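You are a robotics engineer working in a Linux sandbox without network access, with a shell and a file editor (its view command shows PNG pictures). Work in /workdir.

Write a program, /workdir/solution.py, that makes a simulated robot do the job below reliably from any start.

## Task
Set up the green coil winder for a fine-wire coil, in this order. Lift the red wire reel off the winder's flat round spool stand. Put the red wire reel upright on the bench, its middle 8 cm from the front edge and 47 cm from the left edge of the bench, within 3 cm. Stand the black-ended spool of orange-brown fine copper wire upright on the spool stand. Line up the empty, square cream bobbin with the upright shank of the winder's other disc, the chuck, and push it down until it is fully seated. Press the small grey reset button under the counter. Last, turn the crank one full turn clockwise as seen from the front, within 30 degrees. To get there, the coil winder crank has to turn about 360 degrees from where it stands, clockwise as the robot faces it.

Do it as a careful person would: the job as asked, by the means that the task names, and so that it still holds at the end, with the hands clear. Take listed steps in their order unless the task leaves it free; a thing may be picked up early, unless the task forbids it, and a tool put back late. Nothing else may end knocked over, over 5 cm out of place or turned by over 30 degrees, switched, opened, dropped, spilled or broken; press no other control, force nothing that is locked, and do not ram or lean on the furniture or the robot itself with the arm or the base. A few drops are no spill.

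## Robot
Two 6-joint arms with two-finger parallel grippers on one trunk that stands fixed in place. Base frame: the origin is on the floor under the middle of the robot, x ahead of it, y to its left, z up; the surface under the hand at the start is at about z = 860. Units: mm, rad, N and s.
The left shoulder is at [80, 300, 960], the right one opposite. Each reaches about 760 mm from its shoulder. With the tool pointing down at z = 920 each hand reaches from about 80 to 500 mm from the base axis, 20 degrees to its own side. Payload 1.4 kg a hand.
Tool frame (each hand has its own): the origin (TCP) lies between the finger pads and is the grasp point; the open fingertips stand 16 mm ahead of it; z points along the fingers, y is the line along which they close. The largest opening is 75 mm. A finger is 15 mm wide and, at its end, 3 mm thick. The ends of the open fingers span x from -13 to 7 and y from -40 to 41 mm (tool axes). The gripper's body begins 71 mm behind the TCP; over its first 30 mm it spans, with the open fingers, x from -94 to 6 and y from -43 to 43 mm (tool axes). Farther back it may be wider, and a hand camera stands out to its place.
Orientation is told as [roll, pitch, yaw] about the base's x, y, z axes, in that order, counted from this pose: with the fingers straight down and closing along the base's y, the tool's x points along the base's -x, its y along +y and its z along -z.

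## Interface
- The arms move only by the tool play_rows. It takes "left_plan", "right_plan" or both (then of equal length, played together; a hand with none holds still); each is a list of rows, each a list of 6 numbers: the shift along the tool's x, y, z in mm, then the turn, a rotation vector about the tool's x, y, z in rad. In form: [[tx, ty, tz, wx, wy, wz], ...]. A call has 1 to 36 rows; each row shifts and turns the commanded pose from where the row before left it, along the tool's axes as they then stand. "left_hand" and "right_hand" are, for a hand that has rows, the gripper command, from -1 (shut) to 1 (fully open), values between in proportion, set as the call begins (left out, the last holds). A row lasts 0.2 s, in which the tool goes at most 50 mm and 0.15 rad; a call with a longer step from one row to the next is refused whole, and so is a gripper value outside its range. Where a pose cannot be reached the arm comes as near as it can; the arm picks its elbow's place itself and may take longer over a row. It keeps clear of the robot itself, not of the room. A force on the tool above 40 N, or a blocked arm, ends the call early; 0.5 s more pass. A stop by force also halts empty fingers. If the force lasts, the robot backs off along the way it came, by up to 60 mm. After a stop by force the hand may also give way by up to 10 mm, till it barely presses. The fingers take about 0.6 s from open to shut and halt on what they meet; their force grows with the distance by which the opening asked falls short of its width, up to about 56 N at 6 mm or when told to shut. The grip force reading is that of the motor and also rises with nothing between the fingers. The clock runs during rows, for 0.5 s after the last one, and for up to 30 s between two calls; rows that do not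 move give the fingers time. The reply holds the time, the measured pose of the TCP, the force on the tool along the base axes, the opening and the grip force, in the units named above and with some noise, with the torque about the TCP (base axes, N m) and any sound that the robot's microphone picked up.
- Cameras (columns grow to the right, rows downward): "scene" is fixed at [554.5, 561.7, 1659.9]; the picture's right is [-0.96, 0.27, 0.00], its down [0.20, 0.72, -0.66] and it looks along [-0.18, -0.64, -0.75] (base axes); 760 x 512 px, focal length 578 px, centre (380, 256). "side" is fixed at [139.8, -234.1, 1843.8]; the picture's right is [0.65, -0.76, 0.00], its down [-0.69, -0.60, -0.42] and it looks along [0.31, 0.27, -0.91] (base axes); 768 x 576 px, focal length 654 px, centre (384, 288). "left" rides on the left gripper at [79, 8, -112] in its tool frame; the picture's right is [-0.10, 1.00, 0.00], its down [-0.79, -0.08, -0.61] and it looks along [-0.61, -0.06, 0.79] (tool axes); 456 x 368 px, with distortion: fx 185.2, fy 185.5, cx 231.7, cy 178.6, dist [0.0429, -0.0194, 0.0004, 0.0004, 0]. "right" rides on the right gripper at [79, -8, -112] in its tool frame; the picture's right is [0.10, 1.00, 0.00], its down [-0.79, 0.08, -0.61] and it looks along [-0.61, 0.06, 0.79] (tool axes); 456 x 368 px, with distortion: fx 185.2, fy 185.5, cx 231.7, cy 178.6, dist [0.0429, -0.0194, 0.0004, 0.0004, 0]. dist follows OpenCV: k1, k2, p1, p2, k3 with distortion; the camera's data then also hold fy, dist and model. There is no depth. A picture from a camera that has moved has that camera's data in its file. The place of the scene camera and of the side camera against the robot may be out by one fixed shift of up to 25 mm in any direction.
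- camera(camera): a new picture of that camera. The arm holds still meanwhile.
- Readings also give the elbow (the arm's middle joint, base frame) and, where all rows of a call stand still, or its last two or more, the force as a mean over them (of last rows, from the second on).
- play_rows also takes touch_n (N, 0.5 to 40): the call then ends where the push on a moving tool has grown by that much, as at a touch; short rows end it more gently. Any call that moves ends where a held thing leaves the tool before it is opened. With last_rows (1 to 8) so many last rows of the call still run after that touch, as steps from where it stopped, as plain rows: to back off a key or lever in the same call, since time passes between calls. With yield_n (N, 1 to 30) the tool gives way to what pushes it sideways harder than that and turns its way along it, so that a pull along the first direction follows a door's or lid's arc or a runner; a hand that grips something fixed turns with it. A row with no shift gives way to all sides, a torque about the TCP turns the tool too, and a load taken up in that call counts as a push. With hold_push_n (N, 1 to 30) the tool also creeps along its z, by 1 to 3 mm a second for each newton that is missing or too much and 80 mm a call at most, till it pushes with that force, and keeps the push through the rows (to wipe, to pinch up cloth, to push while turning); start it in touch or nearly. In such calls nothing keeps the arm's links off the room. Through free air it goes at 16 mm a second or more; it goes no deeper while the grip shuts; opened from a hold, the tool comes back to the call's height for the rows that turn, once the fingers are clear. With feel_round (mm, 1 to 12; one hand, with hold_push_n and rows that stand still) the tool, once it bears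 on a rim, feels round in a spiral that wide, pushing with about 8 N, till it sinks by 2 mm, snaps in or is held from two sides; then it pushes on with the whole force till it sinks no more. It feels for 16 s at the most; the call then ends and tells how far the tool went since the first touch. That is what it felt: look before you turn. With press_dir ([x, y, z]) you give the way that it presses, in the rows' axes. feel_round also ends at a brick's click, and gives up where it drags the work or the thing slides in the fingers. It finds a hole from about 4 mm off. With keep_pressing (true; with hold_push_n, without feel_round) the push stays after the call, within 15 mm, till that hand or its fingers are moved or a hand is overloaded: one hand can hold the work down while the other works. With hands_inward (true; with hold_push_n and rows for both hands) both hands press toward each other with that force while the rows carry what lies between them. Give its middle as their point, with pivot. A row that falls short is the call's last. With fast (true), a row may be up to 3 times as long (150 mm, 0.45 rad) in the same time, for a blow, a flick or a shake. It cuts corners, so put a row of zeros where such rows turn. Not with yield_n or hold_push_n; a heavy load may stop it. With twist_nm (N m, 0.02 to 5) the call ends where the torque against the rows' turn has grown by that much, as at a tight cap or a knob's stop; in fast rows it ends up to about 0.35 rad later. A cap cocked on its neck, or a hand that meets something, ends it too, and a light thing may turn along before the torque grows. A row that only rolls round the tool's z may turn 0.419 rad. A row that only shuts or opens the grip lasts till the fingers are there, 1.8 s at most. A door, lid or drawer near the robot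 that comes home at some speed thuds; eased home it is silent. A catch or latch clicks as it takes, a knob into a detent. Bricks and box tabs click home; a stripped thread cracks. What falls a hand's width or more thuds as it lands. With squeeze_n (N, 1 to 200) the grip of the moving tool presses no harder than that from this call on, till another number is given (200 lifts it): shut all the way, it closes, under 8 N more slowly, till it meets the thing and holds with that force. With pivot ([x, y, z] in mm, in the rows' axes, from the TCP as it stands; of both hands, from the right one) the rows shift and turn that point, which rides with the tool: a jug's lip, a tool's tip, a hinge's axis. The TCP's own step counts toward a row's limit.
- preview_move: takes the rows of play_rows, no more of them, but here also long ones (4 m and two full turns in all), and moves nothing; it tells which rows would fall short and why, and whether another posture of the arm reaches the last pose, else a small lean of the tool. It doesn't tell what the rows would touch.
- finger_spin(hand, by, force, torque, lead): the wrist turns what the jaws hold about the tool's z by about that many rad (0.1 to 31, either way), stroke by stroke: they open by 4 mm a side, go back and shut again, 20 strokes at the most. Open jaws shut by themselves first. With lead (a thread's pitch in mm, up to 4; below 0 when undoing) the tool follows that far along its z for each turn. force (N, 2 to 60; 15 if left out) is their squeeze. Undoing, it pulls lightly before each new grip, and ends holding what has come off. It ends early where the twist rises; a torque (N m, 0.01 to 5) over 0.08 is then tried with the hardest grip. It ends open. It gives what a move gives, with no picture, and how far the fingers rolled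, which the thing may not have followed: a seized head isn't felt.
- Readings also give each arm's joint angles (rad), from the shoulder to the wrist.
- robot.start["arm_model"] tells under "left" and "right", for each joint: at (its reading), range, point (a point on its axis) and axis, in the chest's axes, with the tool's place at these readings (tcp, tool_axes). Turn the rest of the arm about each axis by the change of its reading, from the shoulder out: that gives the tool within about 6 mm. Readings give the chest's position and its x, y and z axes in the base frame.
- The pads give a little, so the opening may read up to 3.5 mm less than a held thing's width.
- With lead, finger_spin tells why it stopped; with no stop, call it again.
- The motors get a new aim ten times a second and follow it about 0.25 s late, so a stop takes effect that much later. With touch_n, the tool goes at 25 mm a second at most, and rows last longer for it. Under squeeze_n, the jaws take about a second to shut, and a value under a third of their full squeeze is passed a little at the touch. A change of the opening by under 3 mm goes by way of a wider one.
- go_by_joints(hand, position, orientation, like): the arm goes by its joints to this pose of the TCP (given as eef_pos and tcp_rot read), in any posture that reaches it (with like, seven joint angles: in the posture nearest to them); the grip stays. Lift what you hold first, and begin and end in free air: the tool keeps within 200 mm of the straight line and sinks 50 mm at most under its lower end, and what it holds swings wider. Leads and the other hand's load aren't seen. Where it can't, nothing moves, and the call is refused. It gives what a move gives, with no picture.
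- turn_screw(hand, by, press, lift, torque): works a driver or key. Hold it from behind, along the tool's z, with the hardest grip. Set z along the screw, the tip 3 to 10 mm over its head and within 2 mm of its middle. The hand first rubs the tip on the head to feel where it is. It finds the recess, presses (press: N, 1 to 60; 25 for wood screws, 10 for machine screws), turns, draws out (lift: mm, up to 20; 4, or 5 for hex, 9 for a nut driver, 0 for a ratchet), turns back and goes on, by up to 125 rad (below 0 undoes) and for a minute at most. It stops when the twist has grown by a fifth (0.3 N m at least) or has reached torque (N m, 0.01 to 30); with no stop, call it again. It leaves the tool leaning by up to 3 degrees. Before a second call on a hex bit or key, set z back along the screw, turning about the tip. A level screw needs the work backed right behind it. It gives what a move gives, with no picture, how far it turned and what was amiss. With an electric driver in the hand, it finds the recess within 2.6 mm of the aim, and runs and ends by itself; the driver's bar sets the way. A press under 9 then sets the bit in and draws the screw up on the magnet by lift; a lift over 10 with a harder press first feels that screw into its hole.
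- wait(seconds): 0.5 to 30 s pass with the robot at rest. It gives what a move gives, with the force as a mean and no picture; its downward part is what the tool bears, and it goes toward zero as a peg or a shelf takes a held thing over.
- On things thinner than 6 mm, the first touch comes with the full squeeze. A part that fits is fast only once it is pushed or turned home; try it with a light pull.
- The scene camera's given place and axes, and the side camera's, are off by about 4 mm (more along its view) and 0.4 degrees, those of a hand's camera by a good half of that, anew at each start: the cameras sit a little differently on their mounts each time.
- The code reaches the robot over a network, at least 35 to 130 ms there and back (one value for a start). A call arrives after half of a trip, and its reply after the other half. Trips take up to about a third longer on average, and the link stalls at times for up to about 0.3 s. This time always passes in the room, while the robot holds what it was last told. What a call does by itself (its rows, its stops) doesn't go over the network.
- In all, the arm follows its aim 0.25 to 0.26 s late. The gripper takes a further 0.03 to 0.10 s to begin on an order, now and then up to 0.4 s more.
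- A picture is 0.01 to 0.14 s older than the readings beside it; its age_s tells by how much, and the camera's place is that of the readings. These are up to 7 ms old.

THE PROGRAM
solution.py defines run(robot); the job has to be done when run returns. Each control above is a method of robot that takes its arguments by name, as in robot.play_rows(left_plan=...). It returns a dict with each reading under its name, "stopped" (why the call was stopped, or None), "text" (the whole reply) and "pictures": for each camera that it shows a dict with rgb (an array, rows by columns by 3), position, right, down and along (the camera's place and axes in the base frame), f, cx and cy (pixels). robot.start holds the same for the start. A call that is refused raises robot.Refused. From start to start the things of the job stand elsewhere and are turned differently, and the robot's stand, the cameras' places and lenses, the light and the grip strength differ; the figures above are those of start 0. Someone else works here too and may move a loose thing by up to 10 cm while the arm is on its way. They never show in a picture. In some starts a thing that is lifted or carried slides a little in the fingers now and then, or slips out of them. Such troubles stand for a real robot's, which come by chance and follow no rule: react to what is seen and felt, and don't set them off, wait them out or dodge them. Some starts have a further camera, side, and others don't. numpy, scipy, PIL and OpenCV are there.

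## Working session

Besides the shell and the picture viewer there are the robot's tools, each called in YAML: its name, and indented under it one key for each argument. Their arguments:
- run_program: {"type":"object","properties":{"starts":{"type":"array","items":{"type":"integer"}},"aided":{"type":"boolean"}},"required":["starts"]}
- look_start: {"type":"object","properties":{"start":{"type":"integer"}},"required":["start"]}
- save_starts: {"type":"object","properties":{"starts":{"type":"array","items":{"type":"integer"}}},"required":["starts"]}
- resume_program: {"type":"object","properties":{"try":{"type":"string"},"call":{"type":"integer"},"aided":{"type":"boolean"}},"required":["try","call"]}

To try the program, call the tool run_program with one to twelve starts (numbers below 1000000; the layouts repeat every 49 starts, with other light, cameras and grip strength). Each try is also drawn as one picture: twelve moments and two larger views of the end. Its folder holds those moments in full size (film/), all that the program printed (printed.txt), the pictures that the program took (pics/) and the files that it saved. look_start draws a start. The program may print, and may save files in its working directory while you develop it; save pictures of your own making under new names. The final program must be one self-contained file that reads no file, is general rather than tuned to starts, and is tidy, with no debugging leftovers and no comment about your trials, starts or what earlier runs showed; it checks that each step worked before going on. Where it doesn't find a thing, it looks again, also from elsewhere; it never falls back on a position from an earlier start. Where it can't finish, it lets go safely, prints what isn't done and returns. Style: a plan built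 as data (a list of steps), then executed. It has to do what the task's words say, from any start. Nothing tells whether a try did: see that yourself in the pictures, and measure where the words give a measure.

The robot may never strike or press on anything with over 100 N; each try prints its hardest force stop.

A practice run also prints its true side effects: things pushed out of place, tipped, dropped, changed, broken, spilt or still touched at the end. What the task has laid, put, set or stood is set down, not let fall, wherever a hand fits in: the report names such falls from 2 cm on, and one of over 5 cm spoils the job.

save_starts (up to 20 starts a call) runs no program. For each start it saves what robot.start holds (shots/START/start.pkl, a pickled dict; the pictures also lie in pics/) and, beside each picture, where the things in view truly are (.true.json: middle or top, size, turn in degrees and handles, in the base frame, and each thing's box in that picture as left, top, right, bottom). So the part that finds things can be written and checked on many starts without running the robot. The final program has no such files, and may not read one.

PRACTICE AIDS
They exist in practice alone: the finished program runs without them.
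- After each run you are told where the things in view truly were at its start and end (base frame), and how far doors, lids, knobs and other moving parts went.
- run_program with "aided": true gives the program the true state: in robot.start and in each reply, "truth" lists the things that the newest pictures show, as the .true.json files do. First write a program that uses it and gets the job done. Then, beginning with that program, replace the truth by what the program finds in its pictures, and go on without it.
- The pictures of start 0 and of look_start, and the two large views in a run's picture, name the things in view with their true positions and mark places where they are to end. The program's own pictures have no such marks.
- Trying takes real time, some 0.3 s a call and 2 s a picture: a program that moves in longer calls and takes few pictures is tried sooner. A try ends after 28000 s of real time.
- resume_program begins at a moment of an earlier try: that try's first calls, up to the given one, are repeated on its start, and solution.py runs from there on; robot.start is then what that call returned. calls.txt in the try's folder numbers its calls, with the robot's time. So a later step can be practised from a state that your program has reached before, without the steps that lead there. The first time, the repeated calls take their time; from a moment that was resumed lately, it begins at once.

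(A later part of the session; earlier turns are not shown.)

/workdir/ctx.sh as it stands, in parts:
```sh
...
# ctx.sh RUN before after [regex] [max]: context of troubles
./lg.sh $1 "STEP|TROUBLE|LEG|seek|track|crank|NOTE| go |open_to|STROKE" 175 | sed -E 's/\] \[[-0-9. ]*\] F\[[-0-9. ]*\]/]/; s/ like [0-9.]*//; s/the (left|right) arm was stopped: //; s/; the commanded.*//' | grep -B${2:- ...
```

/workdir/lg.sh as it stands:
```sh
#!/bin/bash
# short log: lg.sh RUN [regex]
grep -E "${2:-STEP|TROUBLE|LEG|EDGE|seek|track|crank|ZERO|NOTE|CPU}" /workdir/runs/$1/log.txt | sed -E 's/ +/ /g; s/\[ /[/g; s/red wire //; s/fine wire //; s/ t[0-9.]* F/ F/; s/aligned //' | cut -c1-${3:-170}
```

run_program:
  starts: [112,113,114,115]
  aided: true

```text
start 112: the program ran to its end; ended at 1023 s after 234 calls; force stops 0; side effects: spool tipped; bobbin1 on the floor; picture: runs/024_start112/film.png
truly, at the start (base frame, mm): insulated wire reel middle [569.0, -58.0, 1001.0], turned -10.0 degrees; fine copper wire spool middle [456.0, 260.0, 885.0], turned 14.0 degrees; winder spool stand top [610.0, -55.0, 984.0], turned -90.0 degrees; coil bobbin middle [422.0, 167.0, 882.0], turned -20.0 degrees; winder chuck top [590.0, 80.0, 987.0], turned -90.0 degrees; coil winder reset button middle [507.0, 85.0, 898.0], slid to -0.0 (shut 0.0, open 3.0); coil winder crank middle [475.0, -40.0, 899.0], turned to -0.0 degrees (shut 0.0, open 360.0); new field coil middle [446.0, -370.0, 876.0], turned -90.0 degrees; varnish brush middle [546.0, -480.0, 867.0], turned -170.0 degrees; varnish tin middle [606.0, -370.0, 890.0], turned -90.0 degrees; winding bench left drawer middle [584.0, -200.0, 743.0], slid to 0.0 (shut 0.0, open 386.0); coil winder spindle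 middle [590.0, 80.0, 986.0], turned to 0.0 degrees (shut 0.0, open 360.0)
truly, at the end (base frame, mm): insulated wire reel middle [461.0, -170.0, 877.0], turned 178.0 degrees; fine copper wire spool middle [611.0, -56.0, 1009.0], turned -20.0 degrees; winder spool stand top [610.0, -55.0, 984.0], turned -90.0 degrees; coil bobbin middle [247.0, 572.0, 25.0], turned -180.0 degrees; winder chuck top [590.0, 80.0, 987.0], turned -91.0 degrees; coil winder reset button middle [507.0, 85.0, 898.0], slid to -0.0 (shut 0.0, open 3.0); coil winder crank middle [475.0, -40.0, 899.0], turned to -0.1 degrees (shut 0.0, open 360.0); new field coil middle [446.0, -370.0, 876.0], turned -90.0 degrees; varnish brush middle [546.0, -480.0, 867.0], turned -170.0 degrees; varnish tin middle [606.0, -370.0, 890.0], turned -90.0 degrees; coil winder spindle middle [590.0, 80.0, 986.0], turned to -0.8 degrees (shut 0.0, open 360.0)
truly, parts that move: coil winder reset button slides from 0 (shut) to 3 (open) mm: -0 at the start, -0 to -0 on the way, -0 at the end; coil winder crank turns from 0 (shut) to 360 (open) degrees: -0 at the start, -0.1 to -0 on the way, -0.1 at the end; winding bench left drawer slides from 0 (shut) to 386 (open) mm: 0 at the start, 0 to 0 on the way, 0 at the end; coil winder spindle turns from 0 (shut) to 360 (open) degrees: 0 at the start, -0.8 to 0 on the way, -0.8 at the end
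Trouble: forced drop.
Trouble: the right arm was stopped: stopped in row 11 (right hand): the held thing left the tool; the commanded pose is now the measured one.
Trouble: forced drop.
Trouble: the fine wire spool moved as the hand came.
Trouble: the right hand has no clear way.
Trouble: forced drop.
Trouble: no hand can carry the bobbin to its place.
Trouble: no hand can carry the bobbin to its place.
Trouble: no hand can carry the bobbin to its place.
Trouble: no hand can carry the bobbin to its place.
Trouble: no hand can carry the bobbin to its place.
Trouble: no hand can carry the bobbin to its place.
Trouble: no hand can carry the bobbin to its place.
Trouble: no hand can carry the bobbin to its place.
Trouble: no hand can carry the bobbin to its place.
Not done: seat the bobbin on the chuck; take the hands clear and see that all still holds.

start 113: the program ran to its end; ended at 390 s after 183 calls; force stops 0; side effects: none; picture: runs/024_start113/film.png
truly, at the start (base frame, mm): insulated wire reel middle [598.0, -164.0, 1001.0], turned 113.0 degrees; fine copper wire spool middle [459.0, 92.0, 885.0], turned -166.0 degrees; winder spool stand top [610.0, -155.0, 984.0], turned -90.0 degrees; coil bobbin middle [698.0, 151.0, 882.0], turned 160.0 degrees; winder chuck top [590.0, -20.0, 987.0], turned -90.0 degrees; coil winder reset button middle [507.0, -15.0, 898.0], slid to -0.0 (shut 0.0, open 3.0); coil winder crank middle [475.0, -140.0, 899.0], turned to -0.0 degrees (shut 0.0, open 360.0); new field coil middle [528.0, -470.0, 876.0], turned -90.0 degrees; winding bench left drawer middle [584.0, -300.0, 743.0], slid to 0.0 (shut 0.0, open 386.0); varnish tin middle [688.0, -470.0, 890.0], turned -90.0 degrees; coil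 winder spindle middle [590.0, -20.0, 986.0], turned to 0.0 degrees (shut 0.0, open 360.0); varnish brush middle [628.0, -580.0, 867.0], turned -170.0 degrees
truly, at the end (base frame, mm): insulated wire reel middle [433.0, -20.0, 877.0], turned 171.0 degrees; winding bench top [710.0, -800.0, 860.0], turned -90.0 degrees; fine copper wire spool middle [459.0, 92.0, 885.0], turned -166.0 degrees; winder spool stand top [610.0, -155.0, 984.0], turned -90.0 degrees; coil bobbin middle [698.0, 151.0, 882.0], turned 160.0 degrees; winder chuck top [590.0, -20.0, 987.0], turned -90.0 degrees; coil winder reset button middle [507.0, -15.0, 898.0], slid to -0.0 (shut 0.0, open 3.0); coil winder crank middle [475.0, -140.0, 899.0], turned to -0.0 degrees (shut 0.0, open 360.0); new field coil middle [528.0, -470.0, 876.0], turned -90.0 degrees; winding bench left drawer middle [584.0, -300.0, 743.0], slid to 0.0 (shut 0.0, open 386.0)
truly, parts that move: coil winder reset button slides from 0 (shut) to 3 (open) mm: -0 at the start, -0 to -0 on the way, -0 at the end; coil winder crank turns from 0 (shut) to 360 (open) degrees: -0 at the start, -0 to -0 on the way, -0 at the end; winding bench left drawer slides from 0 (shut) to 386 (open) mm: 0 at the start, 0 to 0 on the way, 0 at the end; coil winder spindle turns from 0 (shut) to 360 (open) degrees: 0 at the start, 0 to 0 on the way, 0 at the end
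Trouble: forced drop.
Trouble: the red wire reel does not show in the fingers.
Trouble: the red wire reel does not show in the fingers.
Trouble: the red wire reel does not show in the fingers.
Trouble: the red wire reel does not show in the fingers.
Trouble: the red wire reel does not show in the fingers.
Trouble: the red wire reel does not show in the fingers.
Trouble: the red wire reel does not show in the fingers.
Trouble: the red wire reel does not show in the fingers.
Trouble: the red wire reel does not show in the fingers.
Not done: put the red wire reel on the bench; stand the fine wire spool on the spool stand; seat the bobbin on the chuck; take the hands clear and see that all still holds.

start 114: the program ran to its end; ended at 74 s after 35 calls; force stops 0; side effects: spool tipped; spool was dropped, not set down; picture: runs/024_start114/film.png
truly, at the start (base frame, mm): insulated wire reel middle [630.0, -59.0, 1001.0], turned 120.0 degrees; fine copper wire spool middle [434.0, 168.0, 885.0], turned 168.0 degrees; winder spool stand top [610.0, -55.0, 984.0], turned -90.0 degrees; coil bobbin middle [641.0, 232.0, 882.0], turned -130.0 degrees; winder chuck top [590.0, 80.0, 987.0], turned -90.0 degrees; coil winder reset button middle [507.0, 85.0, 898.0], slid to -0.0 (shut 0.0, open 3.0); coil winder crank middle [475.0, -40.0, 899.0], turned to -0.0 degrees (shut 0.0, open 360.0); new field coil middle [461.0, -370.0, 876.0], turned -90.0 degrees; varnish tin middle [621.0, -370.0, 890.0], turned -90.0 degrees; varnish brush middle [561.0, -480.0, 867.0], turned -170.0 degrees; winding bench left drawer middle [584.0, -200.0, 743.0], slid to 0.0 (shut 0.0, open 386.0); coil winder spindle middle [590.0, 80.0, 986.0], turned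 to 0.0 degrees (shut 0.0, open 360.0)
truly, at the end (base frame, mm): insulated wire reel middle [541.0, -267.0, 890.0], turned 89.0 degrees; winding bench top [710.0, -700.0, 860.0], turned -90.0 degrees; fine copper wire spool middle [434.0, 168.0, 885.0], turned 168.0 degrees; winder spool stand top [610.0, -55.0, 984.0], turned -90.0 degrees; coil bobbin middle [641.0, 232.0, 882.0], turned -130.0 degrees; winder chuck top [590.0, 80.0, 987.0], turned -90.0 degrees; coil winder reset button middle [507.0, 85.0, 898.0], slid to -0.0 (shut 0.0, open 3.0); coil winder crank middle [475.0, -40.0, 899.0], turned to -0.0 degrees (shut 0.0, open 360.0); new field coil middle [461.0, -370.0, 876.0], turned -90.0 degrees; varnish brush middle [561.0, -480.0, 867.0], turned -170.0 degrees; varnish tin middle [621.0, -370.0, 890.0], turned -90.0 degrees; coil winder spindle middle [590.0, 80.0, 986.0], turned to 0.0 degrees (shut 0.0, open 360.0)
truly, parts that move: coil winder reset button slides from 0 (shut) to 3 (open) mm: -0 at the start, -0 to -0 on the way, -0 at the end; coil winder crank turns from 0 (shut) to 360 (open) degrees: -0 at the start, -0 to -0 on the way, -0 at the end; winding bench left drawer slides from 0 (shut) to 386 (open) mm: 0 at the start, 0 to 0 on the way, 0 at the end; coil winder spindle turns from 0 (shut) to 360 (open) degrees: 0 at the start, 0 to 0 on the way, 0 at the end
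Trouble: forced drop.
Trouble: no hand can carry the red wire reel to its place.
Trouble: no hand can carry the red wire reel to its place.
Trouble: no hand can carry the red wire reel to its place.
Trouble: no hand can carry the red wire reel to its place.
Trouble: no hand can carry the red wire reel to its place.
Trouble: no hand can carry the red wire reel to its place.
Trouble: no hand can carry the red wire reel to its place.
Trouble: no hand can carry the red wire reel to its place.
Trouble: no hand can carry the red wire reel to its place.
Not done: put the red wire reel on the bench; stand the fine wire spool on the spool stand; seat the bobbin on the chuck; take the hands clear and see that all still holds.

start 115: the program ran to its end; ended at 694 s after 249 calls; force stops 1, the hardest at 40 N; side effects: spool was dropped, not set down; insulated wire reel was let fall 10 cm into its place; picture: runs/024_start115/film.png
truly, at the start (base frame, mm): insulated wire reel middle [611.0, -36.0, 1001.0], turned 97.0 degrees; fine copper wire spool middle [427.0, 181.0, 885.0], turned 37.0 degrees; winder spool stand top [610.0, -55.0, 984.0], turned -90.0 degrees; coil bobbin middle [588.0, 219.0, 882.0], turned -61.0 degrees; winder chuck top [590.0, 80.0, 987.0], turned -90.0 degrees; coil winder reset button middle [507.0, 85.0, 898.0], slid to -0.0 (shut 0.0, open 3.0); coil winder crank middle [475.0, -40.0, 899.0], turned to -0.0 degrees (shut 0.0, open 360.0); new field coil middle [490.0, -331.0, 876.0], turned -90.0 degrees; varnish brush middle [590.0, -441.0, 867.0], turned -170.0 degrees; varnish tin middle [650.0, -331.0, 890.0], turned -90.0 degrees; winding bench left drawer middle [584.0, -200.0, 743.0], slid to 0.0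 (shut 0.0, open 386.0); coil winder spindle middle [590.0, 80.0, 986.0], turned to 0.0 degrees (shut 0.0, open 360.0)
truly, at the end (base frame, mm): insulated wire reel middle [456.0, -166.0, 877.0], turned 89.0 degrees; fine copper wire spool middle [610.0, -55.0, 1009.0], turned -123.0 degrees; winder spool stand top [610.0, -55.0, 984.0], turned -90.0 degrees; coil bobbin middle [590.0, 78.0, 1009.0], turned -105.0 degrees; winder chuck top [590.0, 80.0, 987.0], turned -106.0 degrees; coil winder reset button middle [507.0, 85.0, 898.0], slid to -0.0 (shut 0.0, open 3.0); coil winder crank middle [475.0, -41.0, 899.0], turned to -2.0 degrees (shut 0.0, open 360.0); new field coil middle [490.0, -331.0, 876.0], turned -90.0 degrees; varnish brush middle [590.0, -441.0, 867.0], turned -170.0 degrees; coil winder spindle middle [590.0, 80.0, 986.0], turned to -16.1 degrees (shut 0.0, open 360.0); varnish tin middle [650.0, -331.0, 890.0], turned -90.0 degrees; winding bench left drawer middle [584.0, -200.0, 743.0], slid to 0.0 (shut 0.0, open 386.0)
truly, parts that move: coil winder reset button slides from 0 (shut) to 3 (open) mm: -0 at the start, -0 to -0 on the way, -0 at the end; coil winder crank turns from 0 (shut) to 360 (open) degrees: -0 at the start, -2 to -0 on the way, -2 at the end; winding bench left drawer slides from 0 (shut) to 386 (open) mm: 0 at the start, 0 to 0 on the way, 0 at the end; coil winder spindle turns from 0 (shut) to 360 (open) degrees: 0 at the start, -16.4 to 0 on the way, -16.1 at the end
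Trouble: forced drop.
Trouble: the right arm was stopped: stopped in row 8 (right hand): the held thing left the tool; the commanded pose is now the measured one.
Trouble: forced drop.
Trouble: forced drop.
Trouble: the left arm was stopped: stopped in row 4 (left hand): the force on the tool passed its limit at 40 N (the readings are from after the stop); the commanded pose is now the measured one.
The winder is set up.
```

```bash
cd /workdir; ./lg.sh 024_start112 "STEP|TROUBLE|LEG|seek|FORCED|track" 230 | sed -E 's/ like [0-9.]*//' | head -70
```

```text
STEP find the winder, the edges of the bench and the things
seek reel [-20.2 -137.3 141.1] yaw 0.0 lean 0.3 TRUE mid [-21. -138. 141.] yaw -10.0 tilt 0
seek spool [-132.6 178.9 24.6] yaw -0.0 lean 0.3 TRUE mid [-134. 180. 25.] yaw 14.0 tilt 0
seek bobbin [-167. 85.7 23.3] yaw 69.6 lean 0.3 TRUE mid [-168. 87. 22.] yaw -20.0 tilt 0
STEP put the reel on the bench
LEG reel right cost 1.1 hand [0. -0. 9.5 -0. 50. 0. ] grasp [-20.3 -137.2 150.6 37.5 49.9 -0.3] leave [-132.8 -251.9 27. 7.5 50. 0. ] to [-132.8 -251.9 17.5] yaw 0.0 lean 0.0
 track reel sup 0.57 n 78 [-19.6 -136.6 141.9] yaw -0.0 lean 0.5 moved [0.6 0.6 0.8] TRUE mid [-21. -138. 141.] yaw -10.0 tilt 0
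 track reel sup 0.67 n 117 [-19. -136.8 142. ] yaw -0.0 lean 0.3 moved [0.6 -0.2 0.1] TRUE mid [-21. -138. 141.] yaw -10.0 tilt 0
 track reel sup 0.70 n 100 [-20.9 -135.7 173.4] yaw 37.7 lean 1.1 moved [0.9 1. 0.5] TRUE mid [-23. -137. 173.] yaw -10.0 tilt 1
LEG reel right cost 0.1 hand [-0.8 -0.8 8.9 -0.4 50.5 -0.2] grasp [-21.4 -136.6 182.3 14.8 49.5 -0.6] leave [-133.5 -252.7 26.4 7.1 50.5 -0.2] to [-132.8 -251.9 17.5] yaw 0.0 lean 0.0
FORCED DROP at [-79.2 -168. 175.6]
TROUBLE forced drop
TROUBLE the reel is not between the fingers
seek reel [-178.7 -164.1 16.7] yaw -0.0 lean 0.4 TRUE mid [-179. -164. 17.] yaw -176.0 tilt 180
LEG reel right cost 0.7 hand [0. -0. 9.5 -0. 55. 0. ] grasp [-178.7 -164. 26.2 15. 55.1 -0.4] leave [-132.8 -251.9 27. 7.5 55. 0. ] to [-132.8 -251.9 17.5] yaw 0.0 lean 0.0
 track reel sup 0.57 n 82 [-176.5 -160.7 17.2] yaw -0.0 lean 0.7 moved [2.3 3.4 0.5] TRUE mid [-179. -164. 17.] yaw -176.0 tilt 180
 track reel sup 0.68 n 120 [-183.5 -164.6 17.5] yaw -0.0 lean 2.4 moved [-7.1 -3.9 0.3] TRUE mid [-179. -164. 17.] yaw -176.0 tilt 180
 track reel sup 0.58 n 86 [-184. -166.2 49.6] yaw 15.0 lean 1.9 moved [0.7 -0.4 3.1] TRUE mid [-179. -166. 47.] yaw -177.0 tilt 179
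LEG reel right cost 0.7 hand [-1.1 -0.2 4.1 0. 52.8 -0.2] grasp [-185.1 -166.6 53.7 15. 54.7 -0.5] leave [-133.8 -252.2 21.6 7.5 52.8 -0.2] to [-132.8 -251.9 17.5] yaw 0.0 lean 0.0
 track reel sup 0.61 n 91 [-144.1 -252.4 49.2] yaw 7.5 lean 0.9 moved [-8.9 0.4 -0.9] TRUE mid [-128. -251. 47.] yaw 176.0 tilt 177
 track reel sup 0.62 n 96 [-144.8 -252.9 49.1] yaw 7.5 lean 0.8 moved [-0.1 0.1 -0. ] TRUE mid [-128. -251. 47.] yaw 176.0 tilt 177
LEG reel right cost 0.5 hand [7.7 -1.8 5.1 0. 53.1 -0.6] grasp [-136.9 -253.7 54.1 7.5 52.6 0.1] leave [-124.9 -252.6 22.6 7.5 53.1 -0.6] to [-132.8 -251.9 17.5] yaw 0.0 lean 0.0
 track reel sup 0.59 n 88 [-131.9 -253.1 51.2] yaw 7.3 lean 0.3 moved [0.4 -0.1 0.1] TRUE mid [-115. -251. 49.] yaw 175.0 tilt 178
 track reel sup 0.61 n 91 [-123.2 -251.9 16.7] yaw 7.2 lean 0.2 moved [8. 0.2 -2.3] TRUE mid [-113. -251. 18.] yaw 175.0 tilt 179
 track reel sup 0.72 n 97 [-112.4 -251.6 16.8] yaw 7.1 lean 0.4 moved [9.4 -0.5 -0.2] TRUE mid [-113. -251. 17.] yaw 175.0 tilt 180
LEG reel right cost 0.7 hand [0. -0. 9.5 -0. 55. 0. ] grasp [-112.5 -251.6 26.3 7.1 55.4 0.3] leave [-132.8 -251.9 27. 7.5 55. 0. ] to [-132.8 -251.9 17.5] yaw 0.0 lean 0.0
 track reel sup 0.73 n 101 [-112.4 -252.8 16.8] yaw 7.2 lean 0.1 moved [0. -1.2 0. ] TRUE mid [-113. -251. 17.] yaw 175.0 tilt 180
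 track reel sup 0.73 n 133 [-113.5 -252.7 17.6] yaw 7.1 lean 1.2 moved [-1.1 0.1 0.7] TRUE mid [-113. -251. 17.] yaw 175.0 tilt 180
 track reel sup 0.61 n 84 [-121.9 -254.7 50.1] yaw 7.0 lean 0.7 moved [-6.1 -1. 3. ] TRUE mid [-115. -253. 48.] yaw 175.0 tilt 179
LEG reel right cost 0.4 hand [7.7 -0.4 5.8 -0.1 54.3 -0.6] grasp [-114.3 -254.2 56. 6.9 54.8 -0.1] leave [-125.1 -251.3 23.3 7.4 54.3 -0.6] to [-132.8 -251.9 17.5] yaw 0.0 lean 0.0
 track reel sup 0.61 n 83 [-136.3 -255.1 46.5] yaw 7.5 lean 0.7 moved [-0.8 -0.1 0.6] TRUE mid [-128. -254. 43.] yaw 175.0 tilt 178
 track reel sup 0.61 n 84 [-133.2 -254.4 50.4] yaw 7.3 lean 0.7 moved [0.3 -0.2 0.2] TRUE mid [-125. -253. 47.] yaw 175.0 tilt 178
TROUBLE the right arm was stopped: stopped in row 11 (right hand): the held thing left the tool; the commanded pose is now the measured one
TROUBLE the reel is not between the fingers
seek reel [-128.3 -250.9 16.9] yaw 0.0 lean 0.1 TRUE mid [-129. -250. 17.] yaw 178.0 tilt 180
LEG reel right cost 0.7 hand [0. -0. 9.5 -0. 55. 0. ] grasp [-128.3 -250.9 26.4 7.5 55.1 0.1] leave [-132.8 -251.9 27. 7.5 55. 0. ] to [-132.8 -251.9 17.5] yaw 0.0 lean 0.0
 track reel sup 0.72 n 101 [-128.7 -251.1 16.6] yaw 0.0 lean 0.4 moved [-0.4 -0.2 -0.3] TRUE mid [-129. -250. 17.] yaw 178.0 tilt 180
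STEP stand the spool on the spool stand
LEG spool right cost 0.6 hand [0. -0. 10. -0. 60. 0.] grasp [-132.6 178.9 34.6 45. 60. -0.3] leave [20. -135. 159. 7.5 60. 0. ] to [20. -135. 149.] yaw 0.0 lean 0.0
 track spool sup 0.62 n 92 [-133.8 184.5 26.4] yaw -0.0 lean 0.9 moved [-1.3 5.6 1.9] TRUE mid [-134. 180. 25.] yaw 14.0 tilt 0
 track spool sup 0.70 n 134 [-131.8 181.3 27.6] yaw -0.1 lean 0.6 moved [2.1 -3.2 1.2] TRUE mid [-134. 180. 25.] yaw 15.0 tilt 0
 track spool sup 0.65 n 96 [-134.1 175.9 50. ] yaw 44.9 lean 1.1 moved [0.5 0.5 1.8] TRUE mid [-137. 175. 45.] yaw 15.0 tilt 2
LEG spool right cost 0.0 hand [-0.4 0. 10.3 -0.1 59.3 -0.9] grasp [-134.2 175.7 60.3 52.3 58.2 -0.5] leave [19.6 -135.1 159.3 14.9 59.3 -0.9] to [20. -135. 149.] yaw 0.0 lean 0.0
FORCED DROP at [-134.2 143.6 99.2]
TROUBLE forced drop
TROUBLE the spool is not between the fingers
seek spool [-140.3 133.6 24.7] yaw 0.0 lean 0.7 TRUE mid [-141. 135. 25.] yaw 10.0 tilt 0
LEG spool right cost 0.7 hand [-0. -0. 10. -0. 55. 0.] grasp [-140.3 133.7 34.7 60. 54.4 -0.3] leave [20. -135. 159. 15. 55. 0.] to [20. -135. 149.] yaw 0.0 lean 0.0
 track spool sup 0.70 n 71 [-142.6 136.6 26.9] yaw -0.0 lean 0.4 moved [-2.3 3. 2.2] TRUE mid [-141. 135. 25.] yaw 10.0 tilt 0
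 track spool sup 0.16 n 7 None TRUE mid [-141. 135. 25.] yaw 10.0 tilt 0
TROUBLE the spool moved as the hand came
seek spool [-140.4 133.3 24.7] yaw -0.0 lean 0.4 TRUE mid [-141. 135. 25.] yaw 10.0 tilt 0
LEG spool right cost 2.6 hand [-0. -0. 10. -0. 55. 0.] grasp [-140.4 133.4 34.7 45. 54.7 -0.3] leave [20. -135. 159. 15. 55. 0.] to [20. -135. 149.] yaw 0.0 lean 0.0
 track spool sup 0.73 n 77 [-141.1 136.5 26. ] yaw -0.0 lean 0.3 moved [-0.7 3.2 1.3] TRUE mid [-141. 135. 25.] yaw 10.0 tilt 0
 track spool sup 0.68 n 43 [-139.7 135.3 26.5] yaw -0.0 lean 1.1 moved [1.4 -1.3 0.4] TRUE mid [-141. 135. 25.] yaw 10.0 tilt 0
 track spool sup 0.71 n 66 [-143.1 134.9 55.9] yaw 44.8 lean 0.5 moved [0.4 0.8 1.1] TRUE mid [-144. 133. 54.] yaw 10.0 tilt 1
LEG spool right cost 0.0 hand [-0.3 0. 7.8 0.1 53.2 -0.6] grasp [-143.4 134.7 63.6 37.4 53.7 -0.4] leave [19.7 -135. 156.8 15.1 53.2 -0.6] to [20. -135. 149.] yaw 0.0 lean 0.0
TROUBLE the right hand has no clear way
 track spool sup 0.78 n 121 [-143.9 134.5 103.5] yaw 44.9 lean 1.0 moved [0.3 0.5 0.1] TRUE mid [-144. 132. 101.] yaw 10.0 tilt 1
LEG spool right cost 0.0 hand [-0.8 -0.1 7.7 0.1 53.2 -0.9] grasp [-144.4 133.7 111.2 52.5 54.1 -0.6] leave [19.2 -135.3 156.7 15.1 53.2 -0.9] to [20. -135. 149.] yaw 0.0 lean 0.0
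 track spool sup 0.77 n 119 [18.5 -135.7 191.4] yaw 14.8 lean 0.6 moved [0.3 0.1 -0.6] TRUE mid [16. -136. 191.] yaw -20.0 tilt 1
 track spool sup 0.76 n 119 [18.8 -136.7 181.3] yaw 14.9 lean 0.4 moved [0.1 0. 0.1] TRUE mid [16. -138. 181.] yaw -21.0 tilt 0
 track spool sup 0.77 n 111 [20.4 -136. 150.7] yaw 15.2 lean 2.7 moved [-0.8 -0.3 1. ] TRUE mid [19. -137. 149.] yaw -21.0 tilt 0
 track spool sup 0.83 n 123 [24.1 -134.1 149.4] yaw 15.2 lean 0.3 moved [0.6 1. -2.3] TRUE mid [21. -136. 149.] yaw -20.0 tilt 0
STEP seat the bobbin on the chuck
LEG bobbin left cost 0.2 hand [-0. -0. 10.5 -0. 55. 0. ] grasp [-167.1 85.7 33.8 -20.4 55.3 0.2] leave [-0. -0. 160. 0.3 55. 0. ] to [0. 0. 149.5] yaw 0.3 lean 0.0
 track bobbin sup 0.75 n 117 [-177.5 81.5 24.2] yaw 66.3 lean 0.6 moved [-10.5 -4.2 0.9] TRUE mid [-171. 80. 22.] yaw -25.0 tilt 0
 track bobbin sup 0.73 n 139 [-176.8 81.1 23.3] yaw 65.5 lean 0.2 moved [0.7 -0.4 -0.9] TRUE mid [-171. 80. 22.] yaw -25.0 tilt 0
 track bobbin sup 0.70 n 119 [-174.3 81.5 55.5] yaw -23.2 lean 0.3 moved [2.6 -1.7 0.3] TRUE mid [-171. 81. 54.] yaw -24.0 tilt 0
LEG bobbin left cost 0.1 hand [-2.1 -0.7 12.1 2.8 55.5 0.7] grasp [-176.5 81.8 67.6 -20.4 55.3 0.5] leave [-2.1 -0.7 161.6 3.1 55.5 0.7] to [0. 0. 149.5] yaw 0.3 lean 0.0
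```

View /workdir/runs/024_start112/film.png

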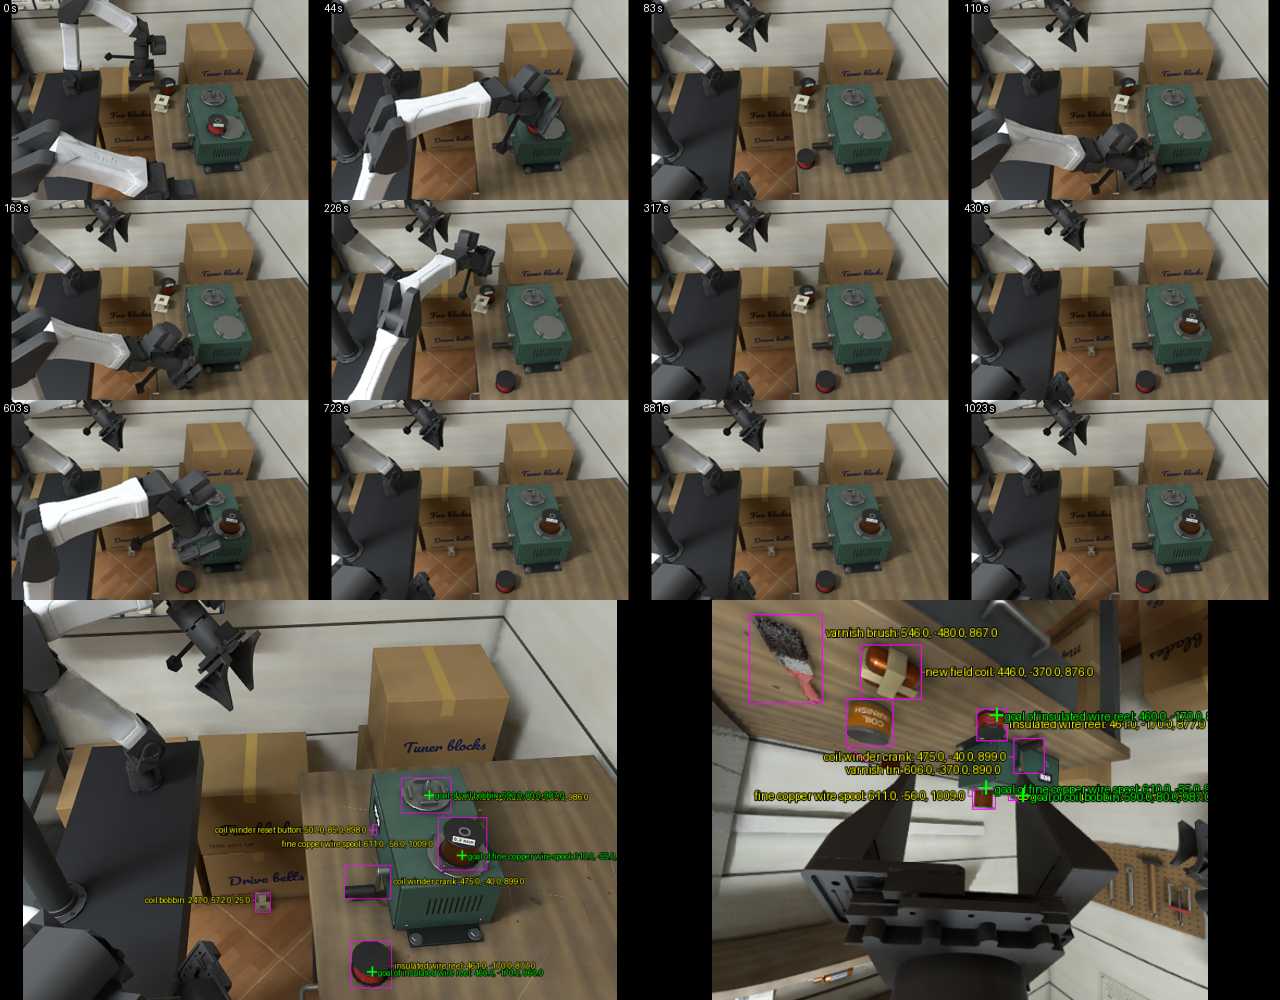

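```bash
cd /workdir; ./lg.sh 024_start112 "STEP|TROUBLE|LEG|seek|FORCED" 230 | sed -n '/FORCED DROP at \[-1[3-9].*/,$p' | tail -16 | head -8; for s in 113 114 115; do echo == $s; ./lg.sh 024_start$s "STEP|TROUBLE|LEG|seek|FORCED|track" 200 | sed -E 's/ like [0-9.]*//' | grep -A7 FORCED | head -${N:-26}; done
```

```text
LEG bobbin left cost 0.1 hand [-2.1 -0.7 12.1 2.8 55.5 0.7] grasp [-176.5 81.8 67.6 -20.4 55.3 0.5] leave [-2.1 -0.7 161.6 3.1 55.5 0.7] to [0. 0. 149.5] yaw 0.3 lean 0.0
FORCED DROP at [-24.1 20.4 207.8]
TROUBLE forced drop
TROUBLE the bobbin is not between the fingers
seek bobbin [53.2 -194.1 148.7] yaw 131.3 lean 89.8 TRUE mid [-343. 492. -835.] yaw -180.0 tilt 90
LEG bobbin right cost 5.7 hand [0. -0. 14.5 -0. 80. 0. ] grasp [62.8 -205. 148.8 -48.2 -9.4 73.9] leave [0. 0. 164. 0.3 80. 0. ] to [0. 0. 149.5] yaw 0.3 lean 0.0
seek bobbin [406. 144.2 22.5] yaw -0.3 lean 87.8 TRUE mid [-343. 492. -835.] yaw -180.0 tilt 90
TROUBLE no hand can carry the bobbin to its place
== 113
FORCED DROP at [-35.8 -179. 195.8]
TROUBLE forced drop
TROUBLE the reel is not between the fingers
seek reel [-14.8 -249.2 29.2] yaw 79.4 lean 87.6 TRUE mid [-17. -247. 30.] yaw -11.0 tilt 90
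LEG reel right cost 4.0 hand [-0. -0. 9.5 -0. 75. 0. ] grasp [-16.6 -258.6 29.6 -101.1 -12.5 6.7] leave [-134.1 -251.3 27. -22.5 75. 0. ] to [-134.1 -251.3 17.5] yaw 0.0 lean 0.0
 track reel sup 0.62 n 78 [-16.1 -248.4 27.8] yaw 80.1 lean 89.8 moved [-1.4 0.8 -1.4] TRUE mid [-17. -247. 30.] yaw -11.0 tilt 90
 track reel sup 0.69 n 140 [-16.2 -248.7 29.2] yaw 79.9 lean 89.7 moved [-0. -0.3 1.4] TRUE mid [-17. -247. 30.] yaw -11.0 tilt 90
 track reel sup 0.84 n 122 [-13. -249. 67.2] yaw -92.7 lean 90.0 moved [-0.2 -0.8 1.2] TRUE mid [-15. -248. 66.] yaw -10.0 tilt 90
== 114
FORCED DROP at [-16.3 -182.9 182.5]
TROUBLE forced drop
TROUBLE the reel is not between the fingers
seek reel [-46.7 -347.4 28.6] yaw -1.3 lean 88.9 TRUE mid [-49. -347. 30.] yaw 89.0 tilt 90
TROUBLE no hand can carry the reel to its place
TROUBLE no hand can carry the reel to its place
TROUBLE no hand can carry the reel to its place
TROUBLE no hand can carry the reel to its place
== 115
FORCED DROP at [-132.5 -229.2 123.6]
TROUBLE forced drop
TROUBLE the reel is not between the fingers
seek reel [-127.1 -229.5 17.4] yaw 0.0 lean 0.2 TRUE mid [-128. -229. 17.] yaw 89.0 tilt 0
LEG reel left cost 0.7 hand [0. -0. 5.5 -0. 62.5 0. ] grasp [-127.1 -229.4 22.9 -22.5 62.6 -0.2] leave [-130.2 -251. 23. -22.5 62.5 0. ] to [-130.2 -251. 17.5] yaw 0.0 lean 0.0
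 track reel sup 0.76 n 99 [-127. -230.9 19.8] yaw 0.2 lean 2.2 moved [0.1 -1.5 2.4] TRUE mid [-128. -229. 17.] yaw 89.0 tilt 0
 track reel sup 0.59 n 94 [-123.6 -232.1 17.6] yaw -0.3 lean 2.1 moved [3.4 -1.2 -2.2] TRUE mid [-128. -229. 17.] yaw 89.0 tilt 0
 track reel sup 0.69 n 101 [-125.5 -232.6 45.7] yaw -22.5 lean 3.8 moved [-1.3 -0.7 -1.7] TRUE mid [-128. -229. 48.] yaw 89.0 tilt 1
--
FORCED DROP at [-74.5 -94.7 215.6]
TROUBLE forced drop
TROUBLE the spool is not between the fingers
seek spool [-194.4 12.7 24.6] yaw -0.0 lean 0.6 TRUE mid [-196. 13. 25.] yaw -116.0 tilt 0
LEG spool right cost 0.1 hand [-0. -0. 10. -0. 55. 0.] grasp [-194.5 12.6 34.6 22.5 55.6 0.2] leave [20. -135. 159. 15. 55. 0.] to [20. -135. 149.] yaw 0.0 lean 0.0
 track spool sup 0.76 n 121 [-195.9 15.5 26.1] yaw 0.0 lean 0.2 moved [-1.5 2.8 1.5] TRUE mid [-196. 13. 25.] yaw -116.0 tilt 0
 track spool sup 0.72 n 134 [-196.8 13.9 26.5] yaw 0.1 lean 0.8 moved [-0.8 -1.5 0.4] TRUE mid [-196. 13. 25.] yaw -116.0 tilt 0
 track spool sup 0.71 n 108 [-198.3 13.5 58. ] yaw 22.4 lean 1.1 moved [-0.3 1.7 1. ] TRUE mid [-197. 12. 56.] yaw -115.0 tilt 0
--
FORCED DROP at [-73.9 155.2 115.6]
TROUBLE forced drop
TROUBLE the bobbin is not between the fingers
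seek bobbin [-73.4 155.7 23.1] yaw 10.2 lean 0.4 TRUE mid [-74. 155. 22.] yaw -80.0 tilt 0
LEG bobbin left cost 0.2 hand [-0. -0. 10.5 -0. 55. 0. ] grasp [-73.4 155.6 33.6 10.2 55.1 0.4] leave [-0. 0. 160. -14.4 55. 0. ] to [0. 0. 149.5] yaw -14.4 lean 0.0
 track bobbin sup 0.73 n 114 [-74.4 155.9 23.2] yaw 10.0 lean 0.3 moved [-1. 0.3 0.1] TRUE mid [-74. 155. 22.] yaw -80.0 tilt 0
 track bobbin sup 0.71 n 135 [-76.5 158.7 23.3] yaw 10.2 lean 0.4 moved [-2.2 2.8 0.1] TRUE mid [-74. 155. 22.] yaw -80.0 tilt 0
 track bobbin sup 0.83 n 157 [-70.2 161.4 48.3] yaw 10.3 lean 19.4 moved [6.1 2.2 -3.8] TRUE mid [-69. 160. 48.] yaw -78.0 tilt 20
```

```bash
cd /workdir; for f in runs/01[89]*/log.txt runs/02*/log.txt; do grep -B2 -A6 "left the tool" $f | grep -E " go |left the tool|seek|open_to" | sed -E 's/ +/ /g; s/\[ /[/g; s/ miss.*t([0-9.]+) F.*w/ t\1 w/; s/TROUBLE the (left|right) arm was stopped: stopped//; s/; the comm.*//; s/yaw.*TRUE/TRUE/' | cut -c1-130 | sed "s|^|$(echo $f | cut -d/ -f2 | sed 's/_start/ /') |"; done | head -70
```

```text
018 3  l go 1 to [-161.8 140.7 37.9 14.9 74.6 -0.3] t101.9 w63.2 g36.0 
018 3  in row 8 (left hand): the held thing left the tool
018 3  l go 1 to [-155. 142.6 92.7 14.4 77.7 0.4] t106.2 w0.1 g8.1 
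018 3  l open_to 20 t107.2 F[-1.4 -1. -1.1] w19.8 g0.0
018 3  l go 11 to [-212. 128.3 119.7 14.4 77.5 0.4] t110.2 w19.8 g0.1 
018 3 seek fine wire spool [-160.3 137.4 -0.9] TRUE mid [-161. 138. 25.] yaw 103.0 tilt 0
018 68  in row 11 (right hand): the held thing left the tool
018 68  r go 1 to [-96.6 -53.1 211.8 23.7 54.6 0.4] t128.6 w0.0 g0.2 
018 68  r open_to 20 t129.6 F[0.5 -0.8 0. ] w20.0 g0.2
018 68  r go 12 to [-141.3 -73.3 261. 23.7 54.6 0.3] t132.8 w20.0 g0.0 
018 79  in row 11 (left hand): the held thing left the tool
018 79  l go 1 to [-119. -167.7 180.2 -17.3 65.6 -0.4] t54.2 w0.1 g35.9 
018 79  l open_to 20 t55.1 F[-0.2 -1. 0. ] w20.1 g0.0
018 79  l go 12 to [-171.5 -151.7 219.7 -17.4 65.6 -0.4] t58.3 w20.1 g0.1 
018 79 seek red wire reel [-47.2 -122.9 123.7] TRUE mid [-47. -123. 140.] yaw -98.0 tilt 5
018 79  l go 1 to [148.4 188.5 37.2 16. 60. 0. ] t175.7 w74.8 g0.1 
018 79  in row 1 (left hand): the held thing left the tool
018 79  l go 1 to [147.8 188. 38. 16.2 60.7 -0.1] t179.0 w49.3 g35.1 
018 79  l open_to 69 t180.0 F[-1.6 -0.2 -0.4] w69.5 g0.1
018 79  l go 12 to [97.7 173.4 82.3 16.3 60.6 -0.2] t183.4 w69.5 g0.0 
018 79  l open_to 75 t185.8 F[4.8 0.3 -0.4] w75.0 g0.1
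018 79  l go 2 to [98.4 174.4 82.2 15.7 60. 0. ] t188.6 w75.0 g0.0 
018 81  l go 2 to [86.3 110.7 39.5 -56.2 60. 0. ] t234.7 w75.1 g0.1 
018 81  in row 1 (left hand): the held thing left the tool
018 81  l go 1 to [89.6 112.1 40.6 -56.2 60.6 1. ] t237.9 w49.3 g35.2 
018 81  l open_to 69 t238.8 F[-0.4 -0.5 0.3] w69.7 g0.0
018 81  l go 12 to [59.7 155.3 84.7 -56.2 60.6 1. ] t242.2 w69.7 g0.1 
018 81  l open_to 75 t244.5 F[5.9 -0.1 0.7] w74.8 g0.0
018 81  l go 2 to [57.9 154.2 84.5 -56.8 60. 0. ] t247.3 w74.8 g0.1 
018 88  r go 6 to [35. -127.4 184.6 -7.3 55.3 0.1] t52.5 w58.1 g29.3 
018 88  in row 3 (right hand): the held thing left the tool
018 88  r go 1 to [38.7 -130. 202.1 -7.6 57.6 0.7] t56.5 w0.1 g31.9 
018 88  r open_to 20 t57.8 F[0.1 0.1 -0.1] w20.1 g0.0
018 88  r go 12 to [-12. -122.6 246.9 -7.5 57.4 0.5] t61.1 w20.1 g0.1 
018 88 seek red wire reel [35.7 -137.9 123.6] TRUE mid [35. -136. 141.] yaw -123.0 tilt 0
023 110  in row 10 (right hand): the held thing left the tool
023 110  r go 1 to [-124.3 -251.6 47.5 7.5 68.2 3.2] t95.3 w0.0 g28.7 
023 110  r open_to 20 t96.3 F[0. -1. 0.6] w20.1 g0.1
023 110  r go 12 to [-179.5 -259.7 84.7 7.5 68.2 3.2] t99.5 w20.1 g0.0 
023 110  r go 11 to [-327.2 -353.9 195.4 29.4 45. 0. ] t104.3 w20.1 g0.0 
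023 111  in row 10 (right hand): the held thing left the tool
023 111  r go 1 to [-87.6 -219.9 180.5 6.9 61.4 -0.3] t70.9 w0.1 g39.0 
023 111  r open_to 20 t71.9 F[0.1 0.3 0. ] w19.7 g0.1
023 111  r go 12 to [-140.1 -226.5 223.6 6.9 61.3 -0.3] t75.0 w19.7 g0.2 
023 111  r go 14 to [-327.4 -429. 193.2 30.1 45. 0. ] t80.9 w19.7 g0.0 
023 3  l go 1 to [-141.5 71.2 36.2 7.5 74.8 0.1] t378.3 w62.2 g52.5 
023 3  in row 8 (left hand): the held thing left the tool
023 3  l go 1 to [-134.5 73.2 93.3 7.2 78.1 0.7] t383.0 w0.2 g40.6 
023 3  l open_to 20 t384.0 F[0.6 -0.3 -0.5] w20.0 g0.2
023 3  l go 11 to [-192.7 65.4 120.8 7.2 78.1 0.7] t387.0 w20.0 g0.0 
023 3  l go 16 to [-471.3 -96.7 187.1 -29.6 45. 0. ] t393.0 w20.0 g0.1 
024 112  in row 11 (right hand): the held thing left the tool
024 112  r go 1 to [-109.4 -247.8 47.1 6.9 57.9 -0.7] t169.3 w0.0 g43.9 
024 112  r open_to 20 t170.3 F[0.1 -0.2 0.1] w19.9 g0.0
024 112  r go 12 to [-159.6 -253.9 93.9 6.9 57.9 -0.7] t173.5 w19.9 g0.0 
024 112  r go 13 to [-321. -429.3 190.4 30.2 45. 0. ] t178.9 w19.9 g0.0 
024 115  r go 1 to [-164.4 103.2 35.7 30.2 55.8 -0.4] t168.2 w62.4 g58.9 
024 115  in row 8 (right hand): the held thing left the tool
024 115  r go 1 to [-162.2 108.8 93.1 30.2 58.9 1. ] t172.8 w0.0 g34.6 
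024 115  r open_to 20 t173.7 F[2.5 3.2 0.2] w19.9 g0.0
024 115  r go 12 to [-206.1 81.4 136.4 30.2 58.8 0.9] t176.9 w19.9 g0.0 
024 115  r go 25 to [-312.9 -425.4 180.6 30.2 45. 0. ] t184.4 w19.9 g0.0 
```

```bash
cd /workdir; ./lg.sh 024_start113 "STEP|TROUBLE|LEG|seek|FORCED|track|look| go " 200 | sed -E 's/ F\[[-0-9. ]*\]//' | grep -B9 -A4 -m1 "does not show"; echo; ./lg.sh 024_start115 "STEP|TROUBLE|LEG|seek|FORCED|track|look| go " 200 | grep -B16 -A14 -m1 "passed its limit"
```

```text
 r go 2 to [-135. -251.4 58.3 -22.8 75.5 0.8] miss [1.5 0.4 2.1] [-0. -0.2 0. ] w58.2 g59.6 
 r go 1 to [-135. -251.4 58.3 -22.8 75.5 0.8] miss [-2.3 0.2 -2.3] [0. 0.4 0. ] w58.2 g59.8 
 r go 1 to [-135. -251.4 58.3 -22.8 75.5 0.8] miss [0.9 1.1 0.4] [-0. 0. 0.2] w58.2 g59.8 
 r look#22 True fix [-0.9 0.4 -0.9] [0.1 0. -0.1] doubt 1.2
 track reel sup 0.85 n 123 like 0.83 [-134.2 -249.9 49. ] yaw -22.4 lean 2.0 moved [-0.1 -0. -0. ] TRUE mid [-134. -248. 50.] yaw 129.0 tilt 2
 r go 8 to [-134.9 -251.4 26.3 -22.8 75.4 0.7] miss [-0.1 0.6 1.4] [0.1 -0.3 0.1] w58.2 g59.8 
 r go 1 to [-134.9 -251.4 26.3 -22.8 75.4 0.7] miss [0.3 0.9 0.8] [0.1 -0.3 0. ] w58.2 g59.7 
 r look#23 False fix [-0.2 -0.2 -1.3] [0.1 0. -0.2] doubt 2.0
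 track reel sup 0.74 n 26 like 0.00 None TRUE mid [-133. -249. 18.] yaw 129.0 tilt 2
TROUBLE the reel does not show in the fingers
 r go 7 to [-134.8 -250.7 65.8 -22.9 75.6 1. ] miss [-2. -2.4 -4.7] [-0.5 1.2 -0.3] w58.2 g60.6 
 r look#24 True fix [-0.7 0.2 -1. ] [0. 0.1 -0.1] doubt 1.2
 track reel sup 0.82 n 118 like 0.80 [-137. -252.9 51.3] yaw -23.1 lean 3.1 moved [0.1 -0.1 0. ] TRUE mid [-136. -251. 52.] yaw 128.0 tilt 3
LEG reel right cost 3.0 hand [-0.7 -0.3 8.8 -0.3 75.5 0.8] grasp [-137.2 -253.3 60.1 -0.9 72.4 1.2] leave [-134.9 -251.4 26.3 -22.8 75.5 0.8] to [-134.1 -251.3 17.5] yaw 0.0 lean 0.0

 track bobbin sup 0.77 n 147 like 0.00 [2.4 2.2 186.8] yaw -13.7 lean 15.3 moved [5.1 -0.2 -4.5] TRUE mid [2. 2. 186.] yaw -103.0 tilt 16
 l look#57 True fix [-0.2 -0. 0.1] [0. -0. 0.] doubt 0.9
 track bobbin sup 0.76 n 144 like 0.00 [2.7 2. 186.9] yaw -13.5 lean 15.5 moved [0.5 -0.2 -0. ] TRUE mid [2. 2. 186.] yaw -103.0 tilt 16
LEG bobbin left cost 6.8 hand [-3.7 -0.2 14.3 -1. 43.1 -2.4] grasp [-4.6 2.9 199.8 -14.8 58.3 0.4] leave [-3.6 0.7 163.8 -15.5 43.1 -2.4] to [0. 0. 149.5] yaw -14.4 lean 0.0
 l go 5 to [-3.6 0.7 205.8 -15.5 43.1 -2.4] miss [5.1 0.8 4.4] [-0.4 -1.9 0.1] F[-11.9 5.4 -7.6] w48.4 g58.8 
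 l look#58 False fix [-0.6 0.2 -1.8] [0. 0.2 -0.1] doubt 2.3
 track bobbin sup 0.73 n 141 like 0.00 [4.8 0.9 194.4] yaw -14.6 lean 5.6 moved [-0.2 -0. 0.2] TRUE mid [-5. 2. 172.] yaw -105.0 tilt 3
 l go 2 to [-3.4 0.7 205.7 -15.3 43.2 -2.4] miss [-0.3 -0.2 -16. ] [0.9 1.3 -0.1] F[8.1 -2.6 4.2] w48.4 g58.4 
 l go 4 to [-3.4 0.7 205.7 -15.3 43.2 -2.4] miss [0.7 1.9 6.5] [-0.3 -0.8 0.2] F[-9.1 4.7 -6.8] w48.4 g58.5 
 l go 2 to [-3.4 0.7 205.7 -15.3 43.2 -2.4] miss [-1.9 -0.7 -13.4] [0.6 1.7 0.1] F[5.6 -1.6 3.5] w48.4 g58.8 
 l look#59 True fix [-3.6 1.6 -1.9] [0. -0. -0.1] doubt 1.0
 track bobbin sup 0.73 n 139 like 0.00 [-5.9 1.1 176.1] yaw -14.5 lean 2.2 moved [0. -0. -0.] TRUE mid [-6. 2. 175.] yaw -104.0 tilt 2
 l go 5 to [-3.5 0.7 205.7 -15.2 43.1 -2.3] miss [0.2 1.6 1.5] [-0.1 -0.4 0.2] F[-9. 3.5 -6. ] w48.4 g58.3 
 l look#60 True fix [-4.2 -0.2 -1.4] [-0.1 0.1 -0.2] doubt 1.0
 track bobbin sup 0.74 n 137 like 0.00 [-3.9 1.4 191.6] yaw -14.6 lean 4.2 moved [0. 0. -0.] TRUE mid [-5. 1. 191.] yaw -104.0 tilt 5
 l go 2 to [-3.5 0.7 205.7 -15.2 43.2 -2.3] miss [-2.1 1.6 -9.6] [0.7 1.2 0.2] F[-5.6 2.7 -5.7] w48.4 g58.6 
TROUBLE the left arm was stopped: stopped in row 4 (left hand): the force on the tool passed its limit at 40 N (the readings are from after the stop); the commanded pose is now the measured one
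 l look#61 False fix [-0.3 0.2 -2.5] [0.1 0.3 -0.1] doubt 1.2
 track bobbin sup 0.75 n 140 like 0.00 [0.5 -0.3 159.6] yaw -14.8 lean 1.3 moved [0. -0.1 0.1] TRUE mid [5. -3. 181.] yaw -105.0 tilt 5
LEG bobbin left cost 0.0 hand [-2.6 -0.2 14.3 -0.5 39.2 -2.1] grasp [-1.9 1.2 173.8 -39.3 40.2 -1.3] leave [-157.8 149.8 36.8 -0.5 39.2 -2.1] to [-155.2 150. 22.5] yaw 0.0 lean 0.0
 l go 20 to [-157.8 149.8 68.8 -0.5 39.2 -2.1] miss [-0.3 0.6 -0.8] [-0. 0.4 -0.2] F[0.3 0.4 0.3] w48.4 g58.7 
 l look#62 True fix [0. 0.3 0.6] [-0.2 0. 0.3] doubt 1.8
 track bobbin sup 0.72 n 147 like 0.00 [-155.9 150.8 54.6] yaw 0.4 lean 0.2 moved [-0.4 0. 0.3] TRUE mid [-153. 150. 54.] yaw -90.0 tilt 0
 l go 9 to [-157.3 149.8 36.5 -0.8 38.8 -2.2] miss [-0.3 -0.7 0.5] [0. 0.1 -0.2] F[0.2 -0.9 2.2] w48.4 g58.4 
 l go 1 to [-157.3 149.8 36.5 -0.8 38.8 -2.2] miss [1.1 0.3 0.4] [-0.1 -0.3 0.3] F[-0.9 0.7 3. ] w48.4 g58.2 
 l look#63 True fix [-0.8 -0.2 -0. ] [-0. -0. -0.1] doubt 1.7
 track bobbin sup 0.79 n 156 like 0.00 [-155.1 150.1 23. ] yaw 0.1 lean 0.4 moved [-0.2 0.1 0.1] TRUE mid [-152. 148. 23.] yaw -90.0 tilt 0
 l go 1 to [-157.1 149.9 36.9 -0.7 39.2 -2.3] miss [1.9 0.3 0.6] [0. -0.5 0.2] F[0.6 -1.4 2.5] w48.4 g58.9 
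 l go 13 to [-193.6 152.9 98.5 -0.5 39.5 -2.4] miss [-0.4 0.5 -0.7] [0.2 0.2 -0.1] F[-0.3 0. -2.4] w65.3 g0.2 
 l look#64 True fix [0. -0.3 -0.6] [0.2 0.1 0.1] doubt 1.7
 track bobbin sup 0.69 n 112 like 0.00 [-154.7 149.3 24.8] yaw 0.6 lean 0.2 moved [-1.7 -1.2 1.2] TRUE mid [-151. 148. 22.] yaw -90.0 tilt 0
```

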